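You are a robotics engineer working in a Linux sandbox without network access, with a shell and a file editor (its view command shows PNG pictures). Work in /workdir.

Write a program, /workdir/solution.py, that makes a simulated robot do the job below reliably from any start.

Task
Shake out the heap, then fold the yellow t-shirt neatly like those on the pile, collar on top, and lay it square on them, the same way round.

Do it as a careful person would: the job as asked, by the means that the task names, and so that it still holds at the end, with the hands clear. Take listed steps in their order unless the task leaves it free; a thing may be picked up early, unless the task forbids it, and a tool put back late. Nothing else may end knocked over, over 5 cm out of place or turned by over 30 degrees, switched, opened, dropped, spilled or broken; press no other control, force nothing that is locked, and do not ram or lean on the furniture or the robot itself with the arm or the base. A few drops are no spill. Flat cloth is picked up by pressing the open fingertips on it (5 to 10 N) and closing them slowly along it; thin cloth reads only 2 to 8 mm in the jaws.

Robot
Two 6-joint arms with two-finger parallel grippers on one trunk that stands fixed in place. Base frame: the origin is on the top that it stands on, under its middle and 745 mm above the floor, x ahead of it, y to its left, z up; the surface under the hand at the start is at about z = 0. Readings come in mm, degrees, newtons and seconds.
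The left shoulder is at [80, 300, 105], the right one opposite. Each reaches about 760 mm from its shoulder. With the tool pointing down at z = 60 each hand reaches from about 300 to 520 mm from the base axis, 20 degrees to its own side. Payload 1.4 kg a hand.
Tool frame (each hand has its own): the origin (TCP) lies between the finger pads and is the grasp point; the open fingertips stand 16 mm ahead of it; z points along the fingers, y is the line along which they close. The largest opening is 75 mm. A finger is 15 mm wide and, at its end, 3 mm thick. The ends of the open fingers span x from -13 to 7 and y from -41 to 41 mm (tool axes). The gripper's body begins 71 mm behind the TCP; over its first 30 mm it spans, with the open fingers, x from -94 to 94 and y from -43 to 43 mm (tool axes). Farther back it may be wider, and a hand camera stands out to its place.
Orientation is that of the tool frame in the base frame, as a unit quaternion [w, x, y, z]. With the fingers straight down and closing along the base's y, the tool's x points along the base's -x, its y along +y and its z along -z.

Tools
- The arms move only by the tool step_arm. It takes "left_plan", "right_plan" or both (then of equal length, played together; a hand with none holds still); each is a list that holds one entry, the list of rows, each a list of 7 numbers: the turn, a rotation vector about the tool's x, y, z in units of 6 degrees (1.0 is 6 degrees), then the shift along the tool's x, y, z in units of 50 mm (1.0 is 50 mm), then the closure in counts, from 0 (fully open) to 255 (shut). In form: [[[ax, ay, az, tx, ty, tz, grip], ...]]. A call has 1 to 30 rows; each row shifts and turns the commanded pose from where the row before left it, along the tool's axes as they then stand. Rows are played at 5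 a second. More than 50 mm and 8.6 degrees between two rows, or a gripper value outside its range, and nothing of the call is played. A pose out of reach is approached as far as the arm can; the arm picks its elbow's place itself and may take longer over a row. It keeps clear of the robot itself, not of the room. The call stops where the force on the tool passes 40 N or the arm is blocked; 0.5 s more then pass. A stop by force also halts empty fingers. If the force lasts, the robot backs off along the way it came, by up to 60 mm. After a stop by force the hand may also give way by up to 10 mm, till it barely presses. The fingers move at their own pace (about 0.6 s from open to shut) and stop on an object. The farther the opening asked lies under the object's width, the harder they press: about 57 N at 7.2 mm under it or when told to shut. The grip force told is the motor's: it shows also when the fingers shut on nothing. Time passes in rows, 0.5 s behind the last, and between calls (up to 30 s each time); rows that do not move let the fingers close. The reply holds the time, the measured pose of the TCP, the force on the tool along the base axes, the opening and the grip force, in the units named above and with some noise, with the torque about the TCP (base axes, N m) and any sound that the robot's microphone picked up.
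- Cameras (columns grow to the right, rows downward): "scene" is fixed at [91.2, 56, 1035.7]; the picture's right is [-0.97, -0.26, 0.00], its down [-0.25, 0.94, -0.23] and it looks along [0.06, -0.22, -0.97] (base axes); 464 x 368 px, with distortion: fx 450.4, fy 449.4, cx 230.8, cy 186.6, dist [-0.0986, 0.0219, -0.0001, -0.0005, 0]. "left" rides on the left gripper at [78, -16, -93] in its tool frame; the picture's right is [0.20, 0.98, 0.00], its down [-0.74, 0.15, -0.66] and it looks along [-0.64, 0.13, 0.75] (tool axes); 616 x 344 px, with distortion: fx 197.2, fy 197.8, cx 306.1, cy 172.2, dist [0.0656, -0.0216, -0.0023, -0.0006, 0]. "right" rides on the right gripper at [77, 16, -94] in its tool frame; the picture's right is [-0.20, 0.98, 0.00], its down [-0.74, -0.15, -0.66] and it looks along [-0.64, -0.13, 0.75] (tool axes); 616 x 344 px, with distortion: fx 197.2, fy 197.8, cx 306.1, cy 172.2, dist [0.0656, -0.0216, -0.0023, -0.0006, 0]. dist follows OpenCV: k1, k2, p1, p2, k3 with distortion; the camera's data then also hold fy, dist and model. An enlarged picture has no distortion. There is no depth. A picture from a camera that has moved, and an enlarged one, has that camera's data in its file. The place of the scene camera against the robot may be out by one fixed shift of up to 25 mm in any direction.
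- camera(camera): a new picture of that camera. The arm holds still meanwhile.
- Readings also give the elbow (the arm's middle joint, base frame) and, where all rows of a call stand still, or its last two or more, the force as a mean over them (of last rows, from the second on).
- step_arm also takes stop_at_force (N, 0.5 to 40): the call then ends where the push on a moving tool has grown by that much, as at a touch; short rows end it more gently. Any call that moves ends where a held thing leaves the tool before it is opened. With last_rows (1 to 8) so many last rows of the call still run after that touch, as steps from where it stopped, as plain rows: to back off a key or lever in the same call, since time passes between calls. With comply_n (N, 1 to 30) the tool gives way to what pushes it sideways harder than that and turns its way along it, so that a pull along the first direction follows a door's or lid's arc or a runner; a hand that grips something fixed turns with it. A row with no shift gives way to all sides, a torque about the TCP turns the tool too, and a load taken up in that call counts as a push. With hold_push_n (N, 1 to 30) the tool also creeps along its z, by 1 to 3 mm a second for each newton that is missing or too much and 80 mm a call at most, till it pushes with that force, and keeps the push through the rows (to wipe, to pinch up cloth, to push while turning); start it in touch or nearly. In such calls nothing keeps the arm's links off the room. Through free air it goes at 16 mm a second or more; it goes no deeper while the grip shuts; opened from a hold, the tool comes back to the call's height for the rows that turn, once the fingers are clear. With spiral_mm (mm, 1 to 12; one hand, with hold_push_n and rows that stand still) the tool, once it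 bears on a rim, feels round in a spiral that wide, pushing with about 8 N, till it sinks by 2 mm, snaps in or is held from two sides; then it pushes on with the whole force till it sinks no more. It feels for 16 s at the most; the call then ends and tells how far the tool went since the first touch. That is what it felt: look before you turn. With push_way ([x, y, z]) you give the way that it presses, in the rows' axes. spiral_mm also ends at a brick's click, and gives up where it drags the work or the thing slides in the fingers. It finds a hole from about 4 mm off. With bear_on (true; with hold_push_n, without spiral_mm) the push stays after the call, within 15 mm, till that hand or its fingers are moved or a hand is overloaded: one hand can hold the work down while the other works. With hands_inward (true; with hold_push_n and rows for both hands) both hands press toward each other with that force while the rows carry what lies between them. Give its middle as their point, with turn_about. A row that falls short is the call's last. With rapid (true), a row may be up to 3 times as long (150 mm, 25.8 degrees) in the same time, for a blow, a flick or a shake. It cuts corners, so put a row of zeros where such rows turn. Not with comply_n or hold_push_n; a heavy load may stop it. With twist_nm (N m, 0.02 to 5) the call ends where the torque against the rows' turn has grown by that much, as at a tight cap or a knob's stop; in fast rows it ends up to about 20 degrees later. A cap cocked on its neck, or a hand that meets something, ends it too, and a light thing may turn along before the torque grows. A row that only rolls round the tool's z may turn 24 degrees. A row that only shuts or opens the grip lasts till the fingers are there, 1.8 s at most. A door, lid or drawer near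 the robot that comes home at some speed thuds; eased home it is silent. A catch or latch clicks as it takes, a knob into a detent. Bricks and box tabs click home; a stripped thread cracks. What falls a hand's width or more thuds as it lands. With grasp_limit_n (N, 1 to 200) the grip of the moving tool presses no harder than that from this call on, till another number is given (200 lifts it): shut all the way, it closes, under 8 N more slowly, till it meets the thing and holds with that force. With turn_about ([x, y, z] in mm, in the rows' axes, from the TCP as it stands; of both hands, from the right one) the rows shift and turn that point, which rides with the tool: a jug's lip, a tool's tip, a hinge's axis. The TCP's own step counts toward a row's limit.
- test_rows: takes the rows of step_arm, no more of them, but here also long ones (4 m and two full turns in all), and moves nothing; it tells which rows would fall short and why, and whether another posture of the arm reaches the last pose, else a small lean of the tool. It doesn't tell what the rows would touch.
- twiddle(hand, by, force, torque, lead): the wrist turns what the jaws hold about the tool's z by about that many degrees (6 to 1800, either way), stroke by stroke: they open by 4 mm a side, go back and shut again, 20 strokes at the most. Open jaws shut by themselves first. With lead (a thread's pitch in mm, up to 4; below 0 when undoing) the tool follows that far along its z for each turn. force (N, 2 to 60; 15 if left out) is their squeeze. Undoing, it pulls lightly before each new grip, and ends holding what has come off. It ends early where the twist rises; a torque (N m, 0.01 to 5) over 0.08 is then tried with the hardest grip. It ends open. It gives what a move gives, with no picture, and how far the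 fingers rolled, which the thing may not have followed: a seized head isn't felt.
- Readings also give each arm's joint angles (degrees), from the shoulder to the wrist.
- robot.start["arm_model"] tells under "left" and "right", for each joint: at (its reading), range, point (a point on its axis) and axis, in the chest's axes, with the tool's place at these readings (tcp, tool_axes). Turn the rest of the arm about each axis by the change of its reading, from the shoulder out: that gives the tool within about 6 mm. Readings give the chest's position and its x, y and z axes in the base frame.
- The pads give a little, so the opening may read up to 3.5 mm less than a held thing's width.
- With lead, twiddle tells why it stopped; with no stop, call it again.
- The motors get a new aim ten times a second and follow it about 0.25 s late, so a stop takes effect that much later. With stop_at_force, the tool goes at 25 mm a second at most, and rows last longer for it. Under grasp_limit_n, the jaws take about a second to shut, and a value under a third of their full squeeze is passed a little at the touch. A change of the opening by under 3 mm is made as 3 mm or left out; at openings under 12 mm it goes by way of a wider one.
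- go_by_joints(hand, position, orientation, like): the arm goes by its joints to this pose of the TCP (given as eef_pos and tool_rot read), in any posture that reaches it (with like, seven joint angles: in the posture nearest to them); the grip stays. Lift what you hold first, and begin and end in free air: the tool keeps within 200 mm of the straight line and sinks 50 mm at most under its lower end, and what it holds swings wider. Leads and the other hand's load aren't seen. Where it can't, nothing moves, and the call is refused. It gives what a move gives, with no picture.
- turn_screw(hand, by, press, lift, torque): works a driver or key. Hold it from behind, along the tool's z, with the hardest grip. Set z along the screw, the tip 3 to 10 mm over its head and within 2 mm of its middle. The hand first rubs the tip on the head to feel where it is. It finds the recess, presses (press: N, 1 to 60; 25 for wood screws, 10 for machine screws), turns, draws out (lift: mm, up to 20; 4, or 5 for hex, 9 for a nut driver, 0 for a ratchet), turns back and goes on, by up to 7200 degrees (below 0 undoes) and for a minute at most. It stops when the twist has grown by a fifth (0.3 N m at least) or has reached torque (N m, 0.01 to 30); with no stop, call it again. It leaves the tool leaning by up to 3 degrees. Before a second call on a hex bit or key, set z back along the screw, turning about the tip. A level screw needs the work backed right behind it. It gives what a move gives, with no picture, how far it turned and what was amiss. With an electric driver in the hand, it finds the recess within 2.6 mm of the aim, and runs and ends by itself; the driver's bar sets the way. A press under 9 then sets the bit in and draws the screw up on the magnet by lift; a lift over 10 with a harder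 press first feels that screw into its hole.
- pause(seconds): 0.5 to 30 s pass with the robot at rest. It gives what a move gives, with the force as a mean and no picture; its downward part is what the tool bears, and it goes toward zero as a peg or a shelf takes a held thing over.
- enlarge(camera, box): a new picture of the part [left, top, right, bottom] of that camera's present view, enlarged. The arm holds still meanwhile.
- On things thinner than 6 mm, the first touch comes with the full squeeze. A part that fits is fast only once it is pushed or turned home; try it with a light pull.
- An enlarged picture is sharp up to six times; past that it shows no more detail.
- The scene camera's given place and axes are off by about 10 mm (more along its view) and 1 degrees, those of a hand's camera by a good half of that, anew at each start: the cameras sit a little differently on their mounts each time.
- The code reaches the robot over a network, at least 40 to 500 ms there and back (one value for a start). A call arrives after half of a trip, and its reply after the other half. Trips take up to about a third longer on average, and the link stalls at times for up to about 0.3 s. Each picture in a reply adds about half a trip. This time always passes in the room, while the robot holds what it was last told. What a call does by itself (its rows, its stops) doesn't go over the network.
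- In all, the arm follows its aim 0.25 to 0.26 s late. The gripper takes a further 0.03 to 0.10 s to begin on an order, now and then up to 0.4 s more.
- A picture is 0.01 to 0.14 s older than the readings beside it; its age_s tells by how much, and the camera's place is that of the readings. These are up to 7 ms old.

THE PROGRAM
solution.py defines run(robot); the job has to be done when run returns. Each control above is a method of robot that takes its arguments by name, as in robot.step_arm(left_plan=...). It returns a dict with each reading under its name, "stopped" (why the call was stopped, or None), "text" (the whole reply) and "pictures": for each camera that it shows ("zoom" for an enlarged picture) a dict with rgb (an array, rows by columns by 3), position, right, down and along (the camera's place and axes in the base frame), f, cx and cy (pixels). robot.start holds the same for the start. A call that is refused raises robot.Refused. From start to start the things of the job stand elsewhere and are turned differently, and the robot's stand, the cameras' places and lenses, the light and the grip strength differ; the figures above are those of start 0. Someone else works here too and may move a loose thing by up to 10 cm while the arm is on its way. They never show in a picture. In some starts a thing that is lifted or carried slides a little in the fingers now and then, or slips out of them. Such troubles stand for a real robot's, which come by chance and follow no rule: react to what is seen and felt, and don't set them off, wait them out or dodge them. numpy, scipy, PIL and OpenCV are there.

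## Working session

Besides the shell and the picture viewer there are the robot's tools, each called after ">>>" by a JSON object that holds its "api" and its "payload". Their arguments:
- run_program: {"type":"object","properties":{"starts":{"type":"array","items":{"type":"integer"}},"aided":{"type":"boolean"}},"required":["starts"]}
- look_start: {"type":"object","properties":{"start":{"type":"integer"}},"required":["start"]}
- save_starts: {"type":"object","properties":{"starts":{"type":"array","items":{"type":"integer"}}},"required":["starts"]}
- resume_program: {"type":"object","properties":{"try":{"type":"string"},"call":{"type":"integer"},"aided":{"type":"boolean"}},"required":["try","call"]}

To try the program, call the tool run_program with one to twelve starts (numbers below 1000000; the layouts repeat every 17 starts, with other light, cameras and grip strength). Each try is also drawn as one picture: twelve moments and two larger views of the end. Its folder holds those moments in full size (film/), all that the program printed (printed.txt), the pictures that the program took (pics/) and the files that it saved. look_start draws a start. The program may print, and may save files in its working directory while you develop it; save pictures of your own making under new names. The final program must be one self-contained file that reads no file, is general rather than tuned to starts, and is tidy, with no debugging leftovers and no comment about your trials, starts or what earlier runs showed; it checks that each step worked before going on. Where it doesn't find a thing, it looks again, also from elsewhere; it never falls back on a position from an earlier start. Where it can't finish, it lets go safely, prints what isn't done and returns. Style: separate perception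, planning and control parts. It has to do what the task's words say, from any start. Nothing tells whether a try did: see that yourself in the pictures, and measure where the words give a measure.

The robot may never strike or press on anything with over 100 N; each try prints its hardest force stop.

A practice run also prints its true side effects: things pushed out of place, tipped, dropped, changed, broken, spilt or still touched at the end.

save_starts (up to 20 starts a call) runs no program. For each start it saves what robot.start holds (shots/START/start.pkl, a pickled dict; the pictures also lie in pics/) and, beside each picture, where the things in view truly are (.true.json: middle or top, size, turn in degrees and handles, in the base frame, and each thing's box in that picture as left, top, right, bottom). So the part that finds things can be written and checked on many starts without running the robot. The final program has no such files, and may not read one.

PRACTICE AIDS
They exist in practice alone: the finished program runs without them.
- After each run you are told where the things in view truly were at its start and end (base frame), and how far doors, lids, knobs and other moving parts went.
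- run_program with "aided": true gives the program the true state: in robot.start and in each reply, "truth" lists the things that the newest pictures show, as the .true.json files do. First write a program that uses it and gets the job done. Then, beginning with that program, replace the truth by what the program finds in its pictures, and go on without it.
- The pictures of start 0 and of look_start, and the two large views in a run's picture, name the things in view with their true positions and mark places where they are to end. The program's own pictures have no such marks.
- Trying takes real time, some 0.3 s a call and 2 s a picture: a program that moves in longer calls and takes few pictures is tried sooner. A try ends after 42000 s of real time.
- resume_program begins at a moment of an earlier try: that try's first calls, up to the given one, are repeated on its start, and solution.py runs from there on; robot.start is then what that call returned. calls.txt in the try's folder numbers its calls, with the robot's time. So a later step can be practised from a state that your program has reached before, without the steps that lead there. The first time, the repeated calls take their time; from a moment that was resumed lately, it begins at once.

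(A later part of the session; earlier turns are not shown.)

>>> {"api": "run_program", "payload": {"starts": [1,2,5,12,15,22,9,21,23,31,33,27], "aided": true}}

```text
start 1: the program ran to its end; ended at 231 s after 130 calls; force stops 0; side effects: none; picture: runs/013_start1/film.png
truly, at the start (base frame, mm): yellow t-shirt middle [217.0, -106.0, 28.0], its own corners (two of the hem, then the upper outer ends) [[277.0, -133.0, 2.0], [261.0, -42.0, 2.0], [234.0, -11.0, 1.0], [250.0, -194.0, 1.0]], the middle of its top edge [121.0, -72.0, 2.0], 21% lying open; folded pink t-shirt middle [385.0, -597.0, 39.0], turned 109.0 degrees; folded green t-shirt middle [376.0, -607.0, 18.0], turned 106.0 degrees; shirt board middle [382.0, -603.0, 4.0], turned 108.0 degrees
truly, at the end (base frame, mm): yellow t-shirt middle [343.0, -614.0, 65.0], its own corners (two of the hem, then the upper outer ends) [[299.0, -662.0, 58.0], [280.0, -607.0, 51.0], [223.0, -600.0, 6.0], [243.0, -669.0, 25.0]], the middle of its top edge [286.0, -663.0, 32.0], 26% lying open; folded pink t-shirt middle [385.0, -597.0, 39.0], turned 109.0 degrees; folded green t-shirt middle [376.0, -607.0, 18.0], turned 106.0 degrees; shirt board middle [382.0, -603.0, 4.0], turned 108.0 degrees

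start 2: the program ran to its end; ended at 194 s after 87 calls; force stops 0; side effects: none; picture: runs/013_start2/film.png
truly, at the start (base frame, mm): yellow t-shirt middle [227.0, -41.0, 28.0], its own corners (two of the hem, then the upper outer ends) [[288.0, -63.0, 2.0], [266.0, 26.0, 2.0], [237.0, 55.0, 1.0], [265.0, -126.0, 1.0]], the middle of its top edge [128.0, -13.0, 2.0], 21% lying open; folded pink t-shirt middle [316.0, -535.0, 39.0], turned 67.0 degrees; folded green t-shirt middle [307.0, -540.0, 18.0], turned 65.0 degrees; shirt board middle [310.0, -538.0, 4.0], turned 66.0 degrees
truly, at the end (base frame, mm): yellow t-shirt middle [305.0, -518.0, 60.0], its own corners (two of the hem, then the upper outer ends) [[340.0, -451.0, 62.0], [211.0, -589.0, 51.0], [334.0, -423.0, 6.0], [224.0, -430.0, 9.0]], the middle of its top edge [272.0, -448.0, 56.0], 28% lying open; folded pink t-shirt middle [316.0, -535.0, 39.0], turned 67.0 degrees; folded green t-shirt middle [307.0, -540.0, 18.0], turned 65.0 degrees; shirt board middle [310.0, -538.0, 4.0], turned 66.0 degrees

start 5: the program ran to its end; ended at 195 s after 100 calls; force stops 0; side effects: none; picture: runs/013_start5/film.png
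truly, at the start (base frame, mm): yellow t-shirt middle [187.0, 80.0, 28.0], its own corners (two of the hem, then the upper outer ends) [[245.0, 50.0, 2.0], [234.0, 142.0, 2.0], [209.0, 174.0, 1.0], [214.0, -9.0, 1.0]], the middle of its top edge [93.0, 120.0, 2.0], 21% lying open; folded pink t-shirt middle [309.0, -489.0, 39.0], turned 89.0 degrees; folded green t-shirt middle [299.0, -491.0, 18.0], turned 86.0 degrees; shirt board middle [303.0, -493.0, 4.0], turned 88.0 degrees
truly, at the end (base frame, mm): yellow t-shirt middle [284.0, -499.0, 72.0], its own corners (two of the hem, then the upper outer ends) [[292.0, -542.0, 91.0], [300.0, -529.0, 70.0], [213.0, -400.0, 30.0], [345.0, -548.0, 64.0]], the middle of its top edge [289.0, -465.0, 54.0], 20% lying open; folded pink t-shirt middle [309.0, -489.0, 39.0], turned 89.0 degrees; folded green t-shirt middle [299.0, -491.0, 18.0], turned 86.0 degrees; shirt board middle [303.0, -493.0, 4.0], turned 88.0 degrees

start 12: the program ran to its end; ended at 233 s after 119 calls; force stops 0; side effects: none; picture: runs/013_start12/film.png
truly, at the start (base frame, mm): yellow t-shirt middle [169.0, 35.0, 28.0], its own corners (two of the hem, then the upper outer ends) [[227.0, 5.0, 2.0], [216.0, 96.0, 2.0], [192.0, 129.0, 1.0], [196.0, -54.0, 1.0]], the middle of its top edge [75.0, 75.0, 2.0], 20% lying open; folded pink t-shirt middle [333.0, -559.0, 39.0], turned 84.0 degrees; folded green t-shirt middle [323.0, -557.0, 18.0], turned 81.0 degrees; shirt board middle [327.0, -563.0, 4.0], turned 83.0 degrees
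truly, at the end (base frame, mm): yellow t-shirt middle [318.0, -555.0, 72.0], its own corners (two of the hem, then the upper outer ends) [[207.0, -569.0, 30.0], [279.0, -466.0, 54.0], [298.0, -600.0, 68.0], [307.0, -576.0, 60.0]], the middle of its top edge [265.0, -554.0, 55.0], 24% lying open; folded pink t-shirt middle [333.0, -559.0, 39.0], turned 84.0 degrees; folded green t-shirt middle [323.0, -557.0, 18.0], turned 81.0 degrees; shirt board middle [327.0, -563.0, 4.0], turned 83.0 degrees

start 15: the program ran to its end; ended at 220 s after 113 calls; force stops 0; side effects: none; picture: runs/013_start15/film.png
truly, at the start (base frame, mm): yellow t-shirt middle [225.0, 96.0, 28.0], its own corners (two of the hem, then the upper outer ends) [[290.0, 99.0, 2.0], [235.0, 173.0, 2.0], [198.0, 189.0, 1.0], [293.0, 32.0, 1.0]], the middle of its top edge [123.0, 84.0, 2.0], 21% lying open; folded pink t-shirt middle [394.0, -455.0, 39.0], turned 105.0 degrees; folded green t-shirt middle [384.0, -467.0, 18.0], turned 102.0 degrees; shirt board middle [390.0, -460.0, 4.0], turned 104.0 degrees
truly, at the end (base frame, mm): yellow t-shirt middle [348.0, -447.0, 68.0], its own corners (two of the hem, then the upper outer ends) [[302.0, -544.0, 45.0], [433.0, -522.0, 51.0], [309.0, -415.0, 84.0], [384.0, -476.0, 55.0]], the middle of its top edge [305.0, -379.0, 59.0], 27% lying open; folded pink t-shirt middle [394.0, -455.0, 39.0], turned 105.0 degrees; folded green t-shirt middle [384.0, -467.0, 18.0], turned 102.0 degrees; shirt board middle [390.0, -460.0, 4.0], turned 104.0 degrees

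start 22: the program ran to its end; ended at 225 s after 112 calls; force stops 0; side effects: none; picture: runs/013_start22/film.png
truly, at the start (base frame, mm): yellow t-shirt middle [187.0, 80.0, 28.0], its own corners (two of the hem, then the upper outer ends) [[245.0, 50.0, 2.0], [234.0, 142.0, 2.0], [209.0, 174.0, 1.0], [214.0, -9.0, 1.0]], the middle of its top edge [93.0, 120.0, 2.0], 21% lying open; folded pink t-shirt middle [309.0, -489.0, 39.0], turned 89.0 degrees; folded green t-shirt middle [299.0, -491.0, 18.0], turned 86.0 degrees; shirt board middle [303.0, -493.0, 4.0], turned 88.0 degrees
truly, at the end (base frame, mm): yellow t-shirt middle [272.0, -496.0, 69.0], its own corners (two of the hem, then the upper outer ends) [[204.0, -575.0, 49.0], [287.0, -397.0, 53.0], [213.0, -567.0, 54.0], [145.0, -469.0, 11.0]], the middle of its top edge [240.0, -500.0, 59.0], 23% lying open; folded pink t-shirt middle [309.0, -489.0, 39.0], turned 89.0 degrees; folded green t-shirt middle [299.0, -491.0, 18.0], turned 86.0 degrees; shirt board middle [303.0, -493.0, 4.0], turned 88.0 degrees

start 9: the program ran to its end; ended at 229 s after 136 calls; force stops 0; side effects: none; picture: runs/013_start9/film.png
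truly, at the start (base frame, mm): yellow t-shirt middle [258.0, 33.0, 28.0], its own corners (two of the hem, then the upper outer ends) [[205.0, 72.0, 2.0], [202.0, -20.0, 2.0], [222.0, -56.0, 1.0], [245.0, 126.0, 1.0]], the middle of its top edge [345.0, -20.0, 2.0], 21% lying open
truly, at the end (base frame, mm): yellow t-shirt middle [225.0, 16.0, 13.0], its own corners (two of the hem, then the upper outer ends) [[206.0, 132.0, 28.0], [228.0, -9.0, 15.0], [236.0, -46.0, 15.0], [249.0, 62.0, 13.0]], the middle of its top edge [145.0, 11.0, 6.0], 33% lying open; folded pink t-shirt middle [55.0, 585.0, 39.0], turned -105.0 degrees; folded green t-shirt middle [64.0, 583.0, 18.0], turned -107.0 degrees; shirt board middle [61.0, 586.0, 4.0], turned -106.0 degrees

start 21: the program ran to its end; ended at 247 s after 137 calls; force stops 0; side effects: none; picture: runs/013_start21/film.png
truly, at the start (base frame, mm): yellow t-shirt middle [233.0, 14.0, 28.0], its own corners (two of the hem, then the upper outer ends) [[169.0, 4.0, 2.0], [231.0, -64.0, 2.0], [270.0, -76.0, 1.0], [159.0, 70.0, 1.0]], the middle of its top edge [333.0, 36.0, 2.0], 21% lying open; folded pink t-shirt middle [76.0, 579.0, 39.0], turned -92.0 degrees; folded green t-shirt middle [86.0, 580.0, 18.0], turned -95.0 degrees; shirt board middle [81.0, 583.0, 4.0], turned -93.0 degrees
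truly, at the end (base frame, mm): yellow t-shirt middle [176.0, 583.0, 46.0], its own corners (two of the hem, then the upper outer ends) [[58.0, 566.0, 51.0], [41.0, 585.0, 53.0], [300.0, 532.0, 12.0], [230.0, 610.0, 3.0]], the middle of its top edge [226.0, 516.0, 33.0], 38% lying open; folded pink t-shirt middle [76.0, 579.0, 39.0], turned -92.0 degrees; shirt board middle [81.0, 583.0, 4.0], turned -93.0 degrees

start 23: the program ran to its end; ended at 228 s after 127 calls; force stops 0; side effects: none; picture: runs/013_start23/film.png
truly, at the start (base frame, mm): yellow t-shirt middle [320.0, 35.0, 28.0], its own corners (two of the hem, then the upper outer ends) [[264.0, 70.0, 2.0], [267.0, -22.0, 2.0], [288.0, -57.0, 1.0], [301.0, 126.0, 1.0]], the middle of its top edge [410.0, -14.0, 2.0], 20% lying open; folded pink t-shirt middle [183.0, 564.0, 39.0], turned -59.0 degrees; folded green t-shirt middle [188.0, 569.0, 18.0], turned -61.0 degrees; shirt board middle [185.0, 571.0, 4.0], turned -60.0 degrees
truly, at the end (base frame, mm): yellow t-shirt middle [224.0, 572.0, 55.0], its own corners (two of the hem, then the upper outer ends) [[186.0, 529.0, 52.0], [262.0, 505.0, 50.0], [359.0, 641.0, 4.0], [270.0, 684.0, 10.0]], the middle of its top edge [341.0, 587.0, 13.0], 32% lying open; folded pink t-shirt middle [183.0, 564.0, 39.0], turned -59.0 degrees; folded green t-shirt middle [188.0, 569.0, 18.0], turned -61.0 degrees; shirt board middle [185.0, 571.0, 4.0], turned -60.0 degrees

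start 31: the program ran to its end; ended at 300 s after 140 calls; force stops 0; side effects: none; picture: runs/013_start31/film.png
truly, at the start (base frame, mm): yellow t-shirt middle [235.0, 43.0, 28.0], its own corners (two of the hem, then the upper outer ends) [[171.0, 58.0, 2.0], [203.0, -28.0, 2.0], [235.0, -54.0, 1.0], [187.0, 123.0, 1.0]], the middle of its top edge [336.0, 26.0, 2.0], 20% lying open; folded pink t-shirt middle [68.0, 576.0, 39.0], turned -90.0 degrees; folded green t-shirt middle [78.0, 579.0, 18.0], turned -93.0 degrees
truly, at the end (base frame, mm): yellow t-shirt middle [117.0, 576.0, 64.0], its own corners (two of the hem, then the upper outer ends) [[116.0, 601.0, 61.0], [143.0, 526.0, 51.0], [219.0, 634.0, 26.0], [169.0, 674.0, 35.0]], the middle of its top edge [218.0, 510.0, 11.0], 31% lying open; folded pink t-shirt middle [68.0, 576.0, 39.0], turned -90.0 degrees; shirt board middle [73.0, 580.0, 4.0], turned -91.0 degrees

start 33: the program ran to its end; ended at 177 s after 113 calls; force stops 0; side effects: none; picture: runs/013_start33/film.png
truly, at the start (base frame, mm): yellow t-shirt middle [342.0, 52.0, 28.0], its own corners (two of the hem, then the upper outer ends) [[277.0, 62.0, 2.0], [316.0, -21.0, 2.0], [350.0, -44.0, 1.0], [288.0, 128.0, 1.0]], the middle of its top edge [443.0, 44.0, 2.0], 20% lying open; folded pink t-shirt middle [149.0, 578.0, 39.0], turned -96.0 degrees; folded green t-shirt middle [159.0, 575.0, 18.0], turned -98.0 degrees; shirt board middle [154.0, 582.0, 4.0], turned -97.0 degrees
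truly, at the end (base frame, mm): yellow t-shirt middle [161.0, 583.0, 67.0], its own corners (two of the hem, then the upper outer ends) [[163.0, 607.0, 51.0], [217.0, 527.0, 52.0], [236.0, 636.0, 56.0], [208.0, 547.0, 68.0]], the middle of its top edge [266.0, 602.0, 49.0], 27% lying open; folded pink t-shirt middle [149.0, 577.0, 39.0], turned -96.0 degrees; folded green t-shirt middle [159.0, 575.0, 18.0], turned -98.0 degrees; shirt board middle [154.0, 582.0, 4.0], turned -97.0 degrees

start 27: the program ran to its end; ended at 225 s after 115 calls; force stops 0; side effects: none; picture: runs/013_start27/film.png
truly, at the start (base frame, mm): yellow t-shirt middle [233.0, 32.0, 28.0], its own corners (two of the hem, then the upper outer ends) [[170.0, 49.0, 2.0], [199.0, -38.0, 2.0], [230.0, -65.0, 1.0], [188.0, 114.0, 1.0]], the middle of its top edge [333.0, 12.0, 2.0], 20% lying open; folded pink t-shirt middle [96.0, 604.0, 39.0], turned -92.0 degrees; folded green t-shirt middle [106.0, 605.0, 18.0], turned -94.0 degrees; shirt board middle [101.0, 608.0, 4.0], turned -93.0 degrees
truly, at the end (base frame, mm): yellow t-shirt middle [143.0, 577.0, 54.0], its own corners (two of the hem, then the upper outer ends) [[20.0, 593.0, 66.0], [135.0, 526.0, 61.0], [254.0, 504.0, 1.0], [185.0, 606.0, 84.0]], the middle of its top edge [256.0, 596.0, 10.0], 32% lying open; folded pink t-shirt middle [96.0, 604.0, 39.0], turned -92.0 degrees; folded green t-shirt middle [106.0, 605.0, 18.0], turned -94.0 degrees; shirt board middle [101.0, 608.0, 4.0], turned -93.0 degrees
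```

```bash
cd /workdir && ls src tmp runs | head -150
```

```text
runs:
002_start10
003_start10
004_start10
005_start0
005_start10
005_start12
005_start5
005_start7
005_start9
006_start1
006_start10
006_start14
006_start15
006_start16
006_start3
006_start4
006_start5
006_start6
006_start7
006_start8
006_start9
007_start15
007_start22
007_start32
007_start5
009_start10
009_start13
009_start15
009_start3
009_start5
009_start8
010_start0
010_start10
010_start13
010_start20
010_start31
010_start7
011_start0
011_start1
011_start10
011_start14
011_start15
011_start16
011_start3
011_start4
011_start6
011_start7
011_start8
011_start9
012_start0
012_start1
012_start10
012_start13
012_start14
012_start15
012_start3
012_start4
012_start5
012_start6
012_start7
012_start8
013_start1
013_start12
013_start15
013_start2
013_start21
013_start22
013_start23
013_start27
013_start31
013_start33
013_start5
013_start9

src:
__pycache__
a_head.py
b_sight.py
c_reach.py
ctl0.py
d_calib.py
dev.py
e_arms.py
f_station.py
g_shirt.py
h_moves.py
kin.py
x_ops.py

tmp:
__pycache__
a.png
b.png
body.pkl
c1.py
c10.py
c11.py
c12.py
c13.py
c14.py
c15.py
c16.py
c17.py
c2.py
c3.pkl
c3.py
c4.py
c5.py
c6.py
c7.py
c8.py
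c9.py
dev_err.py
dry.sh
err.txt
f_start0
f_start1
f_start10
f_start12
f_start13
f_start14
f_start15
f_start16
f_start2
f_start20
f_start21
f_start22
f_start23
f_start27
f_start3
f_start31
f_start33
f_start4
f_start5
f_start6
f_start7
f_start8
f_start9
fake.py
g.py
gaps.py
geo.py
k.py
last.py
lm.py
m.py
maps.py
mont.py
o1.txt
```

```bash
cd /workdir && cat solution.py && cat src/x_ops.py && cat src/h_moves.py
```

```text
import sys; sys.path.insert(0,'/workdir/src')
from x_ops import *
@guarded
def run(robot):
    s=start_no(); S=Station(robot); g=S.cell.open_side=1 if s%17 in (3,4,6,7,9,10,14,16) else -1; H=Handler(S); A=S.arms; fake='tmp' in os.getcwd()
    hemv,sh,sides,mode,tr={1:(0,0,1,'perp','mid'),2:(1,0,2,'par','corner'),5:(0,0,1,'par','wide'),12:(1,0,2,'perp','mid'),15:(2,0,1,'perp','corner'),22:(2,0,1,'par','wide'),
        9:(0,80,1,'perp','par'),21:(1,100,1,'par','corner'),23:(0,125,1,'perp','par'),31:(2,90,1,'par','corner'),33:(0,-1,2,'par','mid'),27:(1,-1,2,'perp','wide')}[s]
    def look(n):
        c=S.look(); robot.show(n,c.rgb,[q[0] for q in c.tips(45)],[c.outline]); return c
    def attempt(f,*a,**k):
        n=robot.n
        try: return f(*a,**k) or True
        except Setback as e:
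            robot.note('setback',f.__name__,e)
            if robot.n>n: H.release(list(SIDE))
    def frame(d,hem_only=False):
        t=robot.shirt(); own=np.array(t['own_corners'])[:2,:2]; N=np.array(t['neck'][:2])
        if fake: return d
        if not hem_only: return Frame(own.mean(0),bearing(N-own.mean(0)))
        n=turned(unit(own[0]-own[1]),90); n*=np.sign(n@(N-own[0])); return Frame(N-n*(n@(N-own[0])),bearing(n))
    def hang(grips,widest,length,near,shakes,pace,name):
        span,spins=H.lift(dict(zip(SIDE,grips)),widest); robot.note('span',span)
        H.lay(span,spins,length,np.array(near),shakes,pace); H.release(SIDE); return look(name)
    S.calibrate(); robot.keep('state',S.cell.offsets,S.correction); c=look('heap')
    c=hang([tip_grip(t) for t in outer_tips(c)],500,280,[215,20*g],2,70,'cuff')
    own=sorted(np.array(robot.shirt()['own_corners'])[:2,:2],key=lambda p:-p[1]); G=[]
    if fake: own=[np.array([490,20.*g+q*160]) for q in (1,-1)]
    for p,q in zip(own,(1,-1)):
        T=[t for t in c.tips() if np.linalg.norm(t[0]-p)<25]; p=T[0][0] if T else p
        G.append(Grip(p-[13,q*34],[0,1],42,False,45) if hemv==2 else tip_grip((p,direction(45*q))))
    c=hang(G,340,400,[165,10*g],int(hemv==1),55,'hem')
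    F=frame(Frame([150,10*g],0))
    if g>0:
        N,q=find_neckline(c); robot.note('neck',q); N=N if q>.55 and not fake else F; n=direction(N.heading+90)
        def edge(v):
            loc=N.local(c.outline); m=loc[abs(loc[:,1]-v)<4,0]; return N.place([(m.max() if len(m) and not fake else 385)-14,v])
        if sh>0:
            c=hang([Grip(edge(q*sh),turned(n,20*q),42,False,35) for q in (1,-1)],2*sh+25,375,[150,20],0,55,'shoulder'); F=frame(Frame([525,20],180),True)
        else:
            c=hang([Grip(edge(-92),n,42,False,35),Grip(F.place([18,-92]),n,42,False,35)],400,320,[190,0],1,60,'sidehang'); F=frame(Frame([280,-190],90),True)
    for sd in (g,-g):
        loc=F.local(c.outline)*[1,sd]; mv=[]; out=turned([0,sd],F.heading)
        if fake: loc=np.array([[0,161],[280,229]]) if sh>=0 or sd<0 else np.array([[0,92],[280,92]])
        for m,hem in ((loc[loc[:,0]>170],0),(loc[loc[:,0]<90],1)):
            if not len(m) or m[:,1].max()<112: continue
            tip=m[m[:,1]>m[:,1].max()-22]; p=np.array([tip[:,0].min()+(24 if mode=='perp' else 27) if hem else min((tip[:,0].min()+tip[:,0].max())/2,320),m[:,1].max()-(28 if mode=='perp' else 14)])
            mv.append((Grip(F.place(p*[1,sd]),out,42,True,40) if mode=='perp' else Grip(F.place(p*[1,sd]),turned(out,90),42,False,45,lean=-20*out),F.place([p[0],(186-p[1])*sd]),.6*(p[1]-92)+5))
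        if len(mv)<2 or sides==1 or not attempt(H.carry,mv,45.,11.,40.,35.):
            for m in mv: attempt(H.carry,[m],m[2],10.,40.,35.)
        c=look('side')
    loc=F.local(c.outline); m=loc[(loc[:,0]>10)&(loc[:,0]<50)]; vs=(-72,72) if fake else (m[:,1].min()+22,m[:,1].max()-22); top=415 if fake else loc[:,0].max()
    u0=[0,0] if fake else [loc[abs(loc[:,1]-v)<6,0].min() for v in vs]; fold=top-225
    if not attempt(H.carry,[(Grip(F.place([u+24,v]),turned([-1,.8*np.sign(v)],F.heading),46,True,40,0.),F.place([2*fold-u-24-4,v])) for u,v in zip(u0,vs)],95.,20.,50.):
        attempt(H.carry,[(Grip(F.place([18,np.mean(vs)]),direction(F.heading+90),70,False,30,0.),F.place([2*fold-22,np.mean(vs)]))],95.,20.,50.)
    c=look('half'); loc=F.local(c.outline); lo,hi=np.percentile(loc,[3,97],axis=0)
    if fake: lo,hi=np.array([190,-92]),np.array([415,92])
    P=Frame(F.place([lo[0],(lo[1]+hi[1])/2]),F.heading); L=hi[0]-lo[0]; W=(hi[1]-lo[1])/2; d=direction(P.heading); h='left' if g>0 else 'right'
    t=[t for t in robot.start['truth'] if 'pink' in t['name']]
    if not t: view_pile(S,robot,h,np.array([100,580.])); t=[t for t in robot.truth if 'pink' in t['name']] or [dict(centre=[55,583],yaw=-104)]; S.park()
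    t=t[0]; pile=Frame(t['centre'][:2]-L/2*direction(t['yaw']+90),t['yaw']+90)
    G={'mid':[(Grip(P.place([36,0]),-d,50,True,12,1.),1,45,0)],'wide':[(Grip(P.place([55,0]),-d,70,True,12,1.),1,45,0)],'par':[(Grip(P.place([14,0]),turned(d,90),50,False,12,1.),1,0,0)]}
    G['corner']=[(Grip(P.place([30,q*(W-26)]),turned([-1,.83*q],P.heading),50,True,12,1.),1,45,0) for q in (1,-1)]
    for grip,flip,want,tilt in G[tr]+G['mid']+G['corner']+G['par']+[(Grip(P.place([36,0]),-d,50,True,12,1.),0,45,0)]:
        if attempt(transfer,H,robot,grip,P,L,pile,flip,want,tilt): break
    view_pile(S,robot,h,np.array(t['centre'][:2]))
from h_moves import *
from dev import *
def tip_grip(t): return Grip(t[0]-11*t[1],t[1],42.,False,40.,-1.)
def outer_tips(c,axis=np.array([0,1.])):
    T=[t for t in c.tips(45) if t[2]<.345] or c.tips(45); T=sorted(T,key=lambda t:t[0]@axis); return T[-1],T[0]
def level(C,h,tip,spin,toward,want,tilt=0.):
    g=np.array([(a,b) for a in range(-96,97,8) for b in range(-48,49,6)]); line=direction(spin+90); line=line*np.sign(line@toward)
    P=on_tips(np.c_[np.tile(tip,(len(g),1)),np.full(len(g),spin),g[:,:1]*line+g[:,1:]*direction(spin)])
    s=C.strain(h,P); c=6*s**2+100*(s>.8)+((g[:,1]-tilt)/14)**2+((g[:,0]-want)/50)**2
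    return P[c.argmin()],c.min()
def transfer(H,robot,grip,F,L,pile,flip,want=45,tilt=0.,margin=30):
    """F: packet frame (origin at fold edge middle, heading to collar); pile likewise"""
    C=H.cell; A=H.arms; h='left' if C.open_side>0 else 'right'; loc=F.local(grip.point)
    end=pile.place(loc*[1,-1 if flip else 1]); tail=unit(pile.place([L/2,0])-end); t0=unit(F.place([L/2,0])-grip.point); hang=np.linalg.norm([L-loc[0],abs(loc[1])*2.3])
    opts=[]
    for cost,P in C.matches({h:grip.choices(C,h)},A.now)[::3]:
        p=P[h]; hd=bearing(end-foot(h)); sp=hd+wrap(p[3]+bearing(tail)-bearing(t0)+180*flip-hd)
        pts=[(end+(hang+margin)*tail,50+hang+15),(end+.72*hang*tail,50+.72*hang),(end+.35*hang*tail,55+.42*hang),(end+.08*hang*tail,62+.12*hang),(end,64)]
        K=[level(C,h,np.array([*q,z]),sp,tail,want,tilt) for q,z in pts]
        if max(k[1] for k in K)>50: continue
        lean=turned(K[0][0][4:],p[3]-sp); w=np.linalg.norm(lean); way=unit(lean) if w>1 else t0
        a,b=grip.point+.75*hang*t0-foot(h),pts[0][0]-foot(h); M=[level(C,h,np.array([*(grip.point+.25*hang*t0),.45*hang]),p[3],way,w*.3,tilt)]
        for s in (0,.25,.5,.75):
            q=foot(h)+direction(bearing(a)+s*wrap(bearing(b)-bearing(a)))*max((1-s)*np.linalg.norm(a)+s*np.linalg.norm(b),360*(s>0))
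            M.append(level(C,h,np.array([*q,hang+20+60*s]),p[3]+s*(sp-p[3]),turned(way,s*(sp-p[3])),w,tilt))
        opts.append((cost+np.mean([k[1] for k in M+K]),P,[k[0] for k in M+K]))
    for cost,P,K in sorted(opts,key=lambda o:o[0])[:5]:
        now={**A.now,**P}; a=C.rows(now,{h:K[:6]},[-1],[45,45,70,70,70,50],16); b=a and C.rows({**now,h:K[5]},{h:K[6:]},[-1],40,14)
        if b and H.take({h:grip},P,a):
            robot.note('keys',np.array(K)); robot.camera(camera='scene'); robot.camera(camera=h); robot.camera(camera=OTHER[h])
            A.play(b); H.station.let_go(P,45); return h
    raise Setback('no transfer')
def view_pile(S,robot,h,c):
    for z,t in ((230,35),(200,30),(170,20)):
      for r in (0,30,60):
        hd=bearing(c-foot(h))
        try: S.travel({h:pose(c-r*direction(hd)-20*direction(hd),z,hd,t-15)},height=z); robot.camera(camera=h); return
        except Setback: pass
from f_station import *
from g_shirt import *
# =============================================================================
# Control: handling cloth
# =============================================================================

HANG_HEIGHT = 455.0


class Grip:
    """A pinch whose fingertips meet at `point`. With `sweep`, one finger stays there and the other comes from `outward`."""

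    def __init__(self, point, outward, opening, sweep=True, slack=30.0, z=-2.0, lean=(0.0, 0.0)):
        self.point, self.outward, self.opening = np.asarray(point, float), unit(outward), opening
        self.sweep, self.slack, self.z, self.lean = sweep, slack, z, lean

    def choices(self, cell, hand):
        return cell.choices(hand, np.array([*self.point, self.z]), bearing(self.outward) + 90, self.slack, lean=self.lean)

    def landing(self, closed):
        """The pose in which the open fingers come down, for a pose in which they end."""
        line = direction(closed[3] + 90)
        return closed + np.r_[self.sweep * self.opening / 2 * line * np.sign(line @ self.outward), np.zeros(4)]


def sequence(*stages):
    return {hand: [stage[hand] for stage in stages] for hand in stages[0]}


def holding(hand, xy, z, spin, under_shelf):
    """A pose for holding cloth: the higher and farther out it is, the more the tool leans."""
    heading, radius = bearing(xy - foot(hand)), np.linalg.norm(xy - foot(hand))
    lean = max(np.interp(z, [0, 150, 330, 460], [12, 45, 85, 100]), np.interp(radius, [440, 640], [0, 48]))
    if under_shelf:
        heading = np.interp(z, [200, 400], [heading, SIDE[hand] * np.interp(xy[1] * SIDE[hand], [-50, 115], [-15, 20])])
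    roll = np.interp(z, [100, 350], [100, 70])
    return np.array([*xy, z, heading + np.clip(spin - heading, -roll, roll), *(lean * direction(heading))])


class Handler:
    """Pinches cloth, and hangs, lays and carries it."""

    def __init__(self, station):
        self.station, self.arms, self.cell = station, station.arms, station.cell

    def take(self, grips, closed, onward):
        """Pinches and follows the paths `onward`; does nothing and says so if there is no way to the cloth."""
        landing = {hand: grips[hand].landing(closed[hand]) for hand in grips}
        for rise in (60, 40):
            up = self.cell.rows({**self.arms.now, **landing}, {hand: [p + rise * UP] for hand, p in landing.items()}, (), 80, 20)
            legs = up and self.cell.route(self.arms.now, {hand: up[hand][-1] for hand in grips}, 125)
            if legs:
                opening = {hand: grip.opening for hand, grip in grips.items()}
                self.station.robot.note('take', closed, {h: p[-1] for h, p in onward.items()})  # DEV
                for paths in legs:
                    self.arms.play(paths, opening)
                self.station.pinch(landing, opening, onward)
                return True
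        return False

    def holds(self, hands):
        return min(self.arms.gap(hand) for hand in hands) > 0.4

    def pair(self, middle, z, span, spins, turn=0.0):
        """Both hands `span` apart, side by side or turned about their middle."""
        return {hand: holding(hand, middle + side * span / 2 * direction(90 + turn), z, spins[hand] + turn,
                              side != self.cell.open_side) for hand, side in SIDE.items()}

    def aloft(self, x, z, span, spins, widest=0.0):
        return self.pair([x, self.cell.open_side * max(widest / 2 - 115, span / 2 - 105)], z, span, spins)

    def lift(self, grips, widest):
        """Takes the cloth in both hands, holds it up and pulls it taut; gives the span and the hands' spins."""
        turn = wrap(90 - bearing(grips["left"].point - grips["right"].point))
        options = []
        for cost, closed in self.cell.matches({hand: grips[hand].choices(self.cell, hand) for hand in SIDE}, self.arms.now):
            spins = {hand: np.clip(closed[hand][3] + turn, -35 * side - 85, -35 * side + 85) for hand, side in SIDE.items()}
            options.append((cost + sum(((spins[hand] - closed[hand][3] - turn) / 60)**2 for hand in SIDE), closed, spins))
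        for _, closed, spins in sorted(options, key=lambda option: option[0])[::4]:
            span = max(np.linalg.norm(grips["left"].point - grips["right"].point) - 15, 185)
            middle = (grips["left"].point + grips["right"].point) / 2
            raised = {hand: p + 55 * UP for hand, p in closed.items()}
            for x, z in ((470, 260), (400, 150)):
                between = self.pair([x, middle[1] / 2], z, span, spins, -turn / 3)
                onward = self.cell.rows(closed, sequence(raised, between, self.aloft(520, 330, span, spins),
                                                         self.aloft(550, HANG_HEIGHT, span, spins, widest)), (), 85, 22)
                if onward and self.take(grips, closed, onward):
                    if self.holds(SIDE):
                        self.arms.move(sequence(self.aloft(550, HANG_HEIGHT, widest, spins)), pace=10, stop_at_force=7)
                        span = np.linalg.norm(self.arms.measured("left")[:2] - self.arms.measured("right")[:2]) - 12
                    return span, spins
        raise Setback("no way to take the shirt in both hands")

    def lay(self, span, spins, length, near, shakes=2, pace=70.0):
        """Shakes cloth that hangs `length` from the hands, and lays it out by drawing the hands back to `near`."""
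        first = [self.aloft(560, z, span, spins) for z in (max(length, 370), 460) * shakes]
        first += [self.aloft(605, max(length + 30, 400), span, spins)]
        for x, y in near + np.array([[0, 0], [0, -20], [15, 0], [30, -10], [50, -20], [80, -20]]) * [1, self.cell.open_side]:
            course = [(605, length + 12), (555, length - 20), (min(x + 190, 480), 165), (x + 50, 55), (x, 20)]
            stages = [self.aloft(x, z, span, spins) if z > 295 else self.pair([x, y], z, span, spins) for x, z in course]
            paths = self.cell.rows(self.arms.now, sequence(*first, *stages), (), [120] * 2 * shakes + [25, 40, 35] + [pace] * 3, 24)
            if paths:
                return self.arms.play(paths)
        raise Setback("no way to lay the shirt down")

    def carry(self, moves, height, z=10.0, pace=40.0, tip_over=25.0):
        """Carries one or two pinches, each (grip, target), along an arc and lets go there."""
        options = []
        for hands in (("left", "right"), ("right", "left")):
            grips, targets = ({hand: move[k] for hand, move in zip(hands, moves)} for k in (0, 1))
            for cost, closed in self.cell.matches({hand: grips[hand].choices(self.cell, hand) for hand in grips},
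                                                  self.arms.now)[::5]:
                ends = self.cell.matches({hand: self.cell.choices(
                    hand, np.array([*targets[hand], z]), closed[hand][3], 24, False,
                    tip_over * unit(grips[hand].point - targets[hand])) for hand in grips}, self.arms.now)
                options += [(cost + more, grips, closed, end) for more, end in ends[:1]]
        for _, grips, closed, end in sorted(options, key=lambda option: option[0])[:6]:
            arc = [{hand: closed[hand] + share * (end[hand] - closed[hand]) + rise * height * UP for hand in grips}
                   for share, rise in ((0.1, 0.45), (0.38, 1.0), (0.62, 0.95), (0.9, 0.35), (1.0, 0.0))]
            onward = self.cell.rows({**self.arms.now, **closed}, sequence(*arc), [-1], pace, 15)
            if onward and self.take(grips, closed, onward):
                held = self.holds(grips)
                self.release(grips)
                return held
        raise Setback("no way to carry the cloth there")

    def release(self, hands, opening=36.0):
        self.station.let_go(hands, opening)
        self.station.park()
```

```bash
cd /workdir && cat tmp/maps.py && python tmp/maps.py 013_start1,013_start2,013_start5,013_start12,013_start15,013_start22 cuff,hem,shoulder,sidehang,side,half 5 0.42 60 640 -340 380
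```

```text
# maps.py RUNGLOB [namepattern] [cols] [scale] [x0 x1 y0 y1]
import sys,glob,fnmatch; sys.path.insert(0,'/workdir/src')
from b_sight import *
from dev import stream
a=sys.argv; pats=(a[2] if len(a)>2 else '*').split(','); cols=int(a[3]) if len(a)>3 else 4; sc=float(a[4]) if len(a)>4 else .5
x0,x1,y0,y1=map(int,a[5:9]) if len(a)>5 else (60,640,-380,380)
ds=[]
for g in a[1].split(','): ds+=sorted(glob.glob('/workdir/tmp/'+g if g[0] in 'fs' else f'/workdir/runs/{g}' + ('' if 'start' in g else '_*')),key=lambda r:int(r.split('start')[-1].split('_')[0]))
def px(p): return (int((y1-p[1])*sc),int((x1-p[0])*sc))
ims=[]
for d in ds:
    try: M=stream(d+'/maps.pkl')
    except FileNotFoundError: continue
    if pats==['last']: M=M[-1:]
    for f,marks,lines,truth in M:
        if pats!=['last'] and not any(fnmatch.fnmatch(f,f'*{p}*') for p in pats): continue
        im=cv2.imread(d+'/'+f); X=int(MAP_ORIGIN[0]+MAP_SHAPE[0]); Y=int(MAP_ORIGIN[1]+MAP_SHAPE[1])
        im=cv2.resize(im[X-x1:X-x0,Y-y1:Y-y0],None,fx=sc,fy=sc,interpolation=cv2.INTER_AREA if sc<1 else cv2.INTER_CUBIC)
        for l in lines[1:]: cv2.polylines(im,[np.array([px(p) for p in l])],True,(255,0,255),1)
        for p in marks: cv2.circle(im,px(p),2,(0,0,255),-1)
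        tx=d.split('start')[-1]+' '+f[4:-4]
        for t in truth or []:
            if 'yellow' in t['name']:
                tx+=f" {t['lies_open']}"
                for p,n in zip(t['own_corners']+[t['neck']],'hiBAN'): u=px(p); cv2.putText(im,n,(u[0]-4,u[1]+4),0,.4,(200,0,0),1)
        cv2.putText(im,tx,(3,14),0,.5,(0,0,255),1); ims.append(im)
while len(ims)%cols: ims.append(ims[0]*0)
cv2.imwrite('/workdir/tmp/a.png',np.vstack([np.hstack(ims[i:i+cols]) for i in range(0,len(ims),cols)]))
```

View /workdir/tmp/a.png

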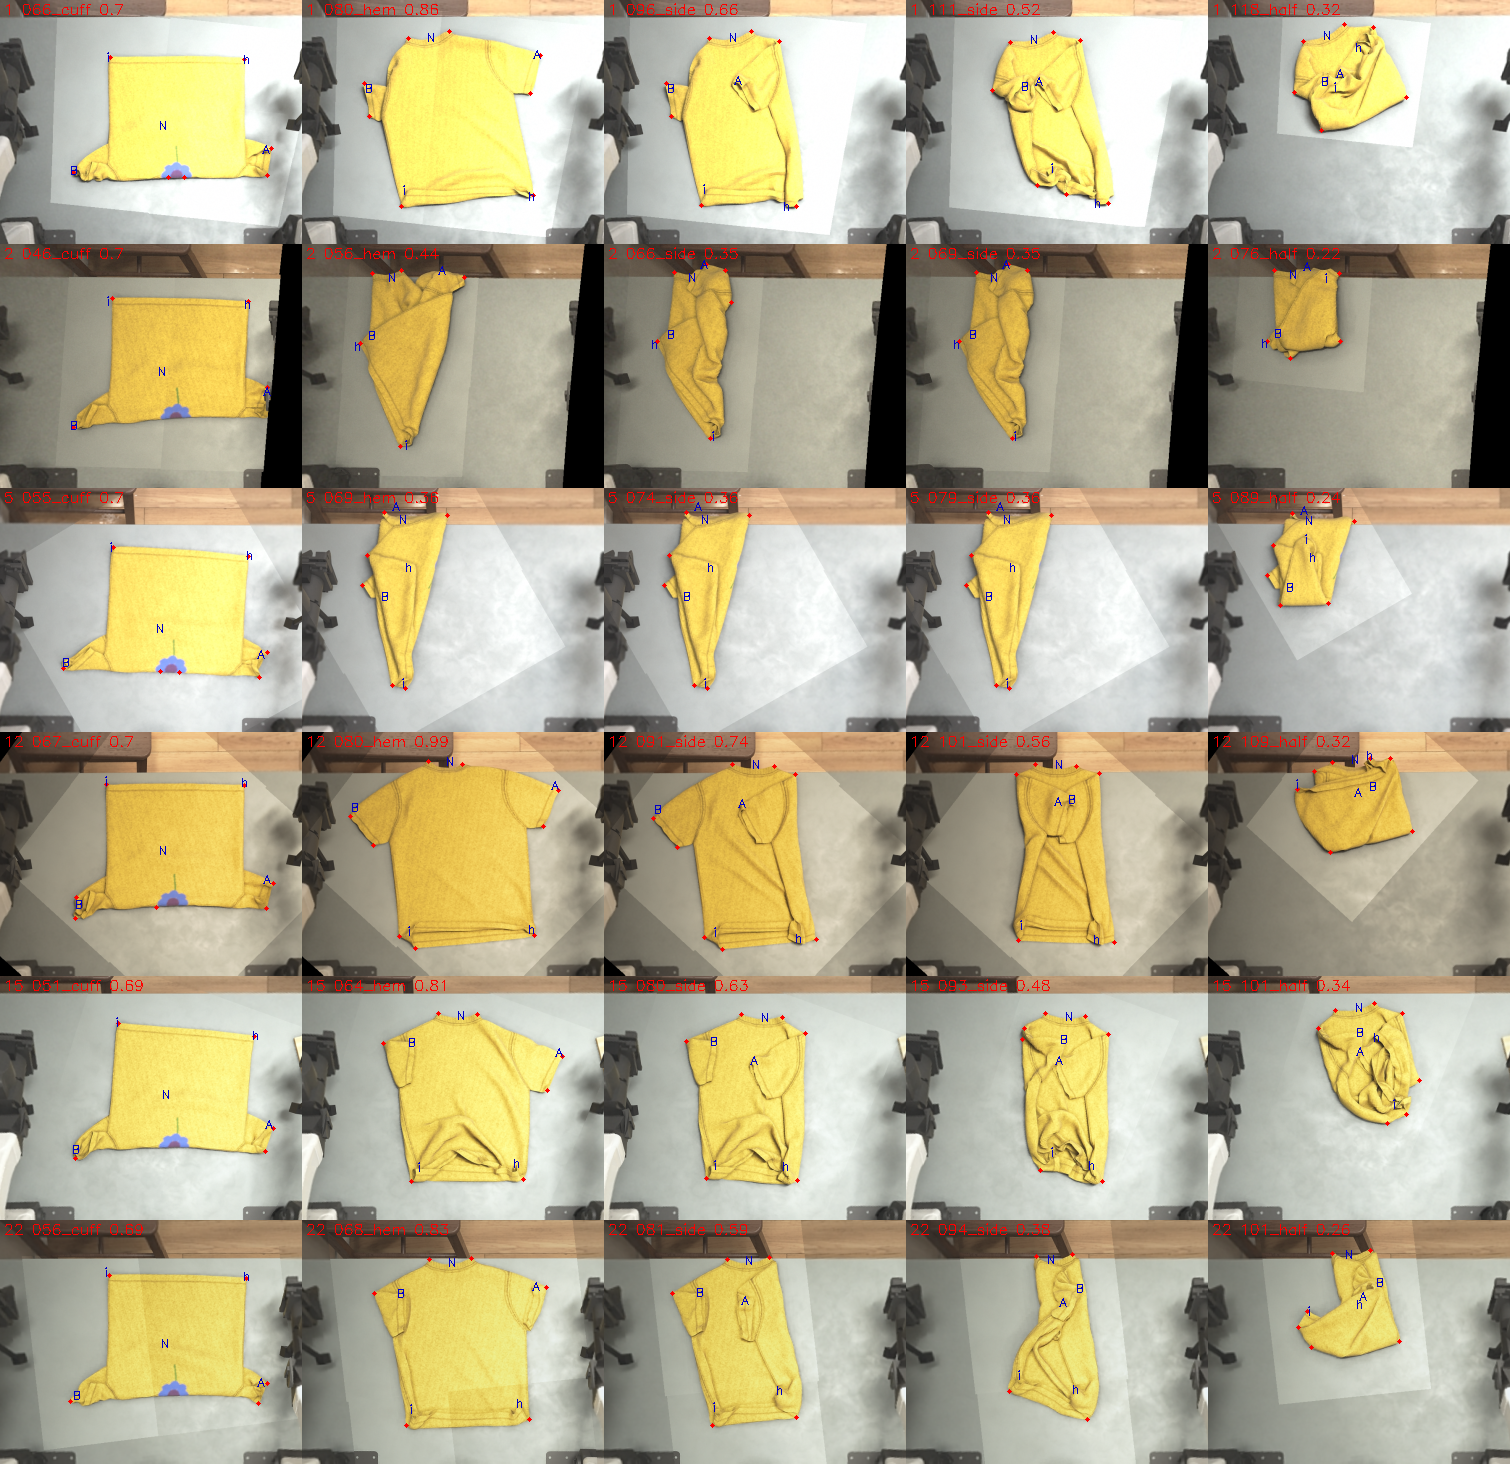

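```bash
cd /workdir && python tmp/maps.py 013_start9,013_start21,013_start23,013_start31,013_start33,013_start27 hem,shoulder,side,half 5 0.42 60 640 -340 380
```

```text
(no output)
```

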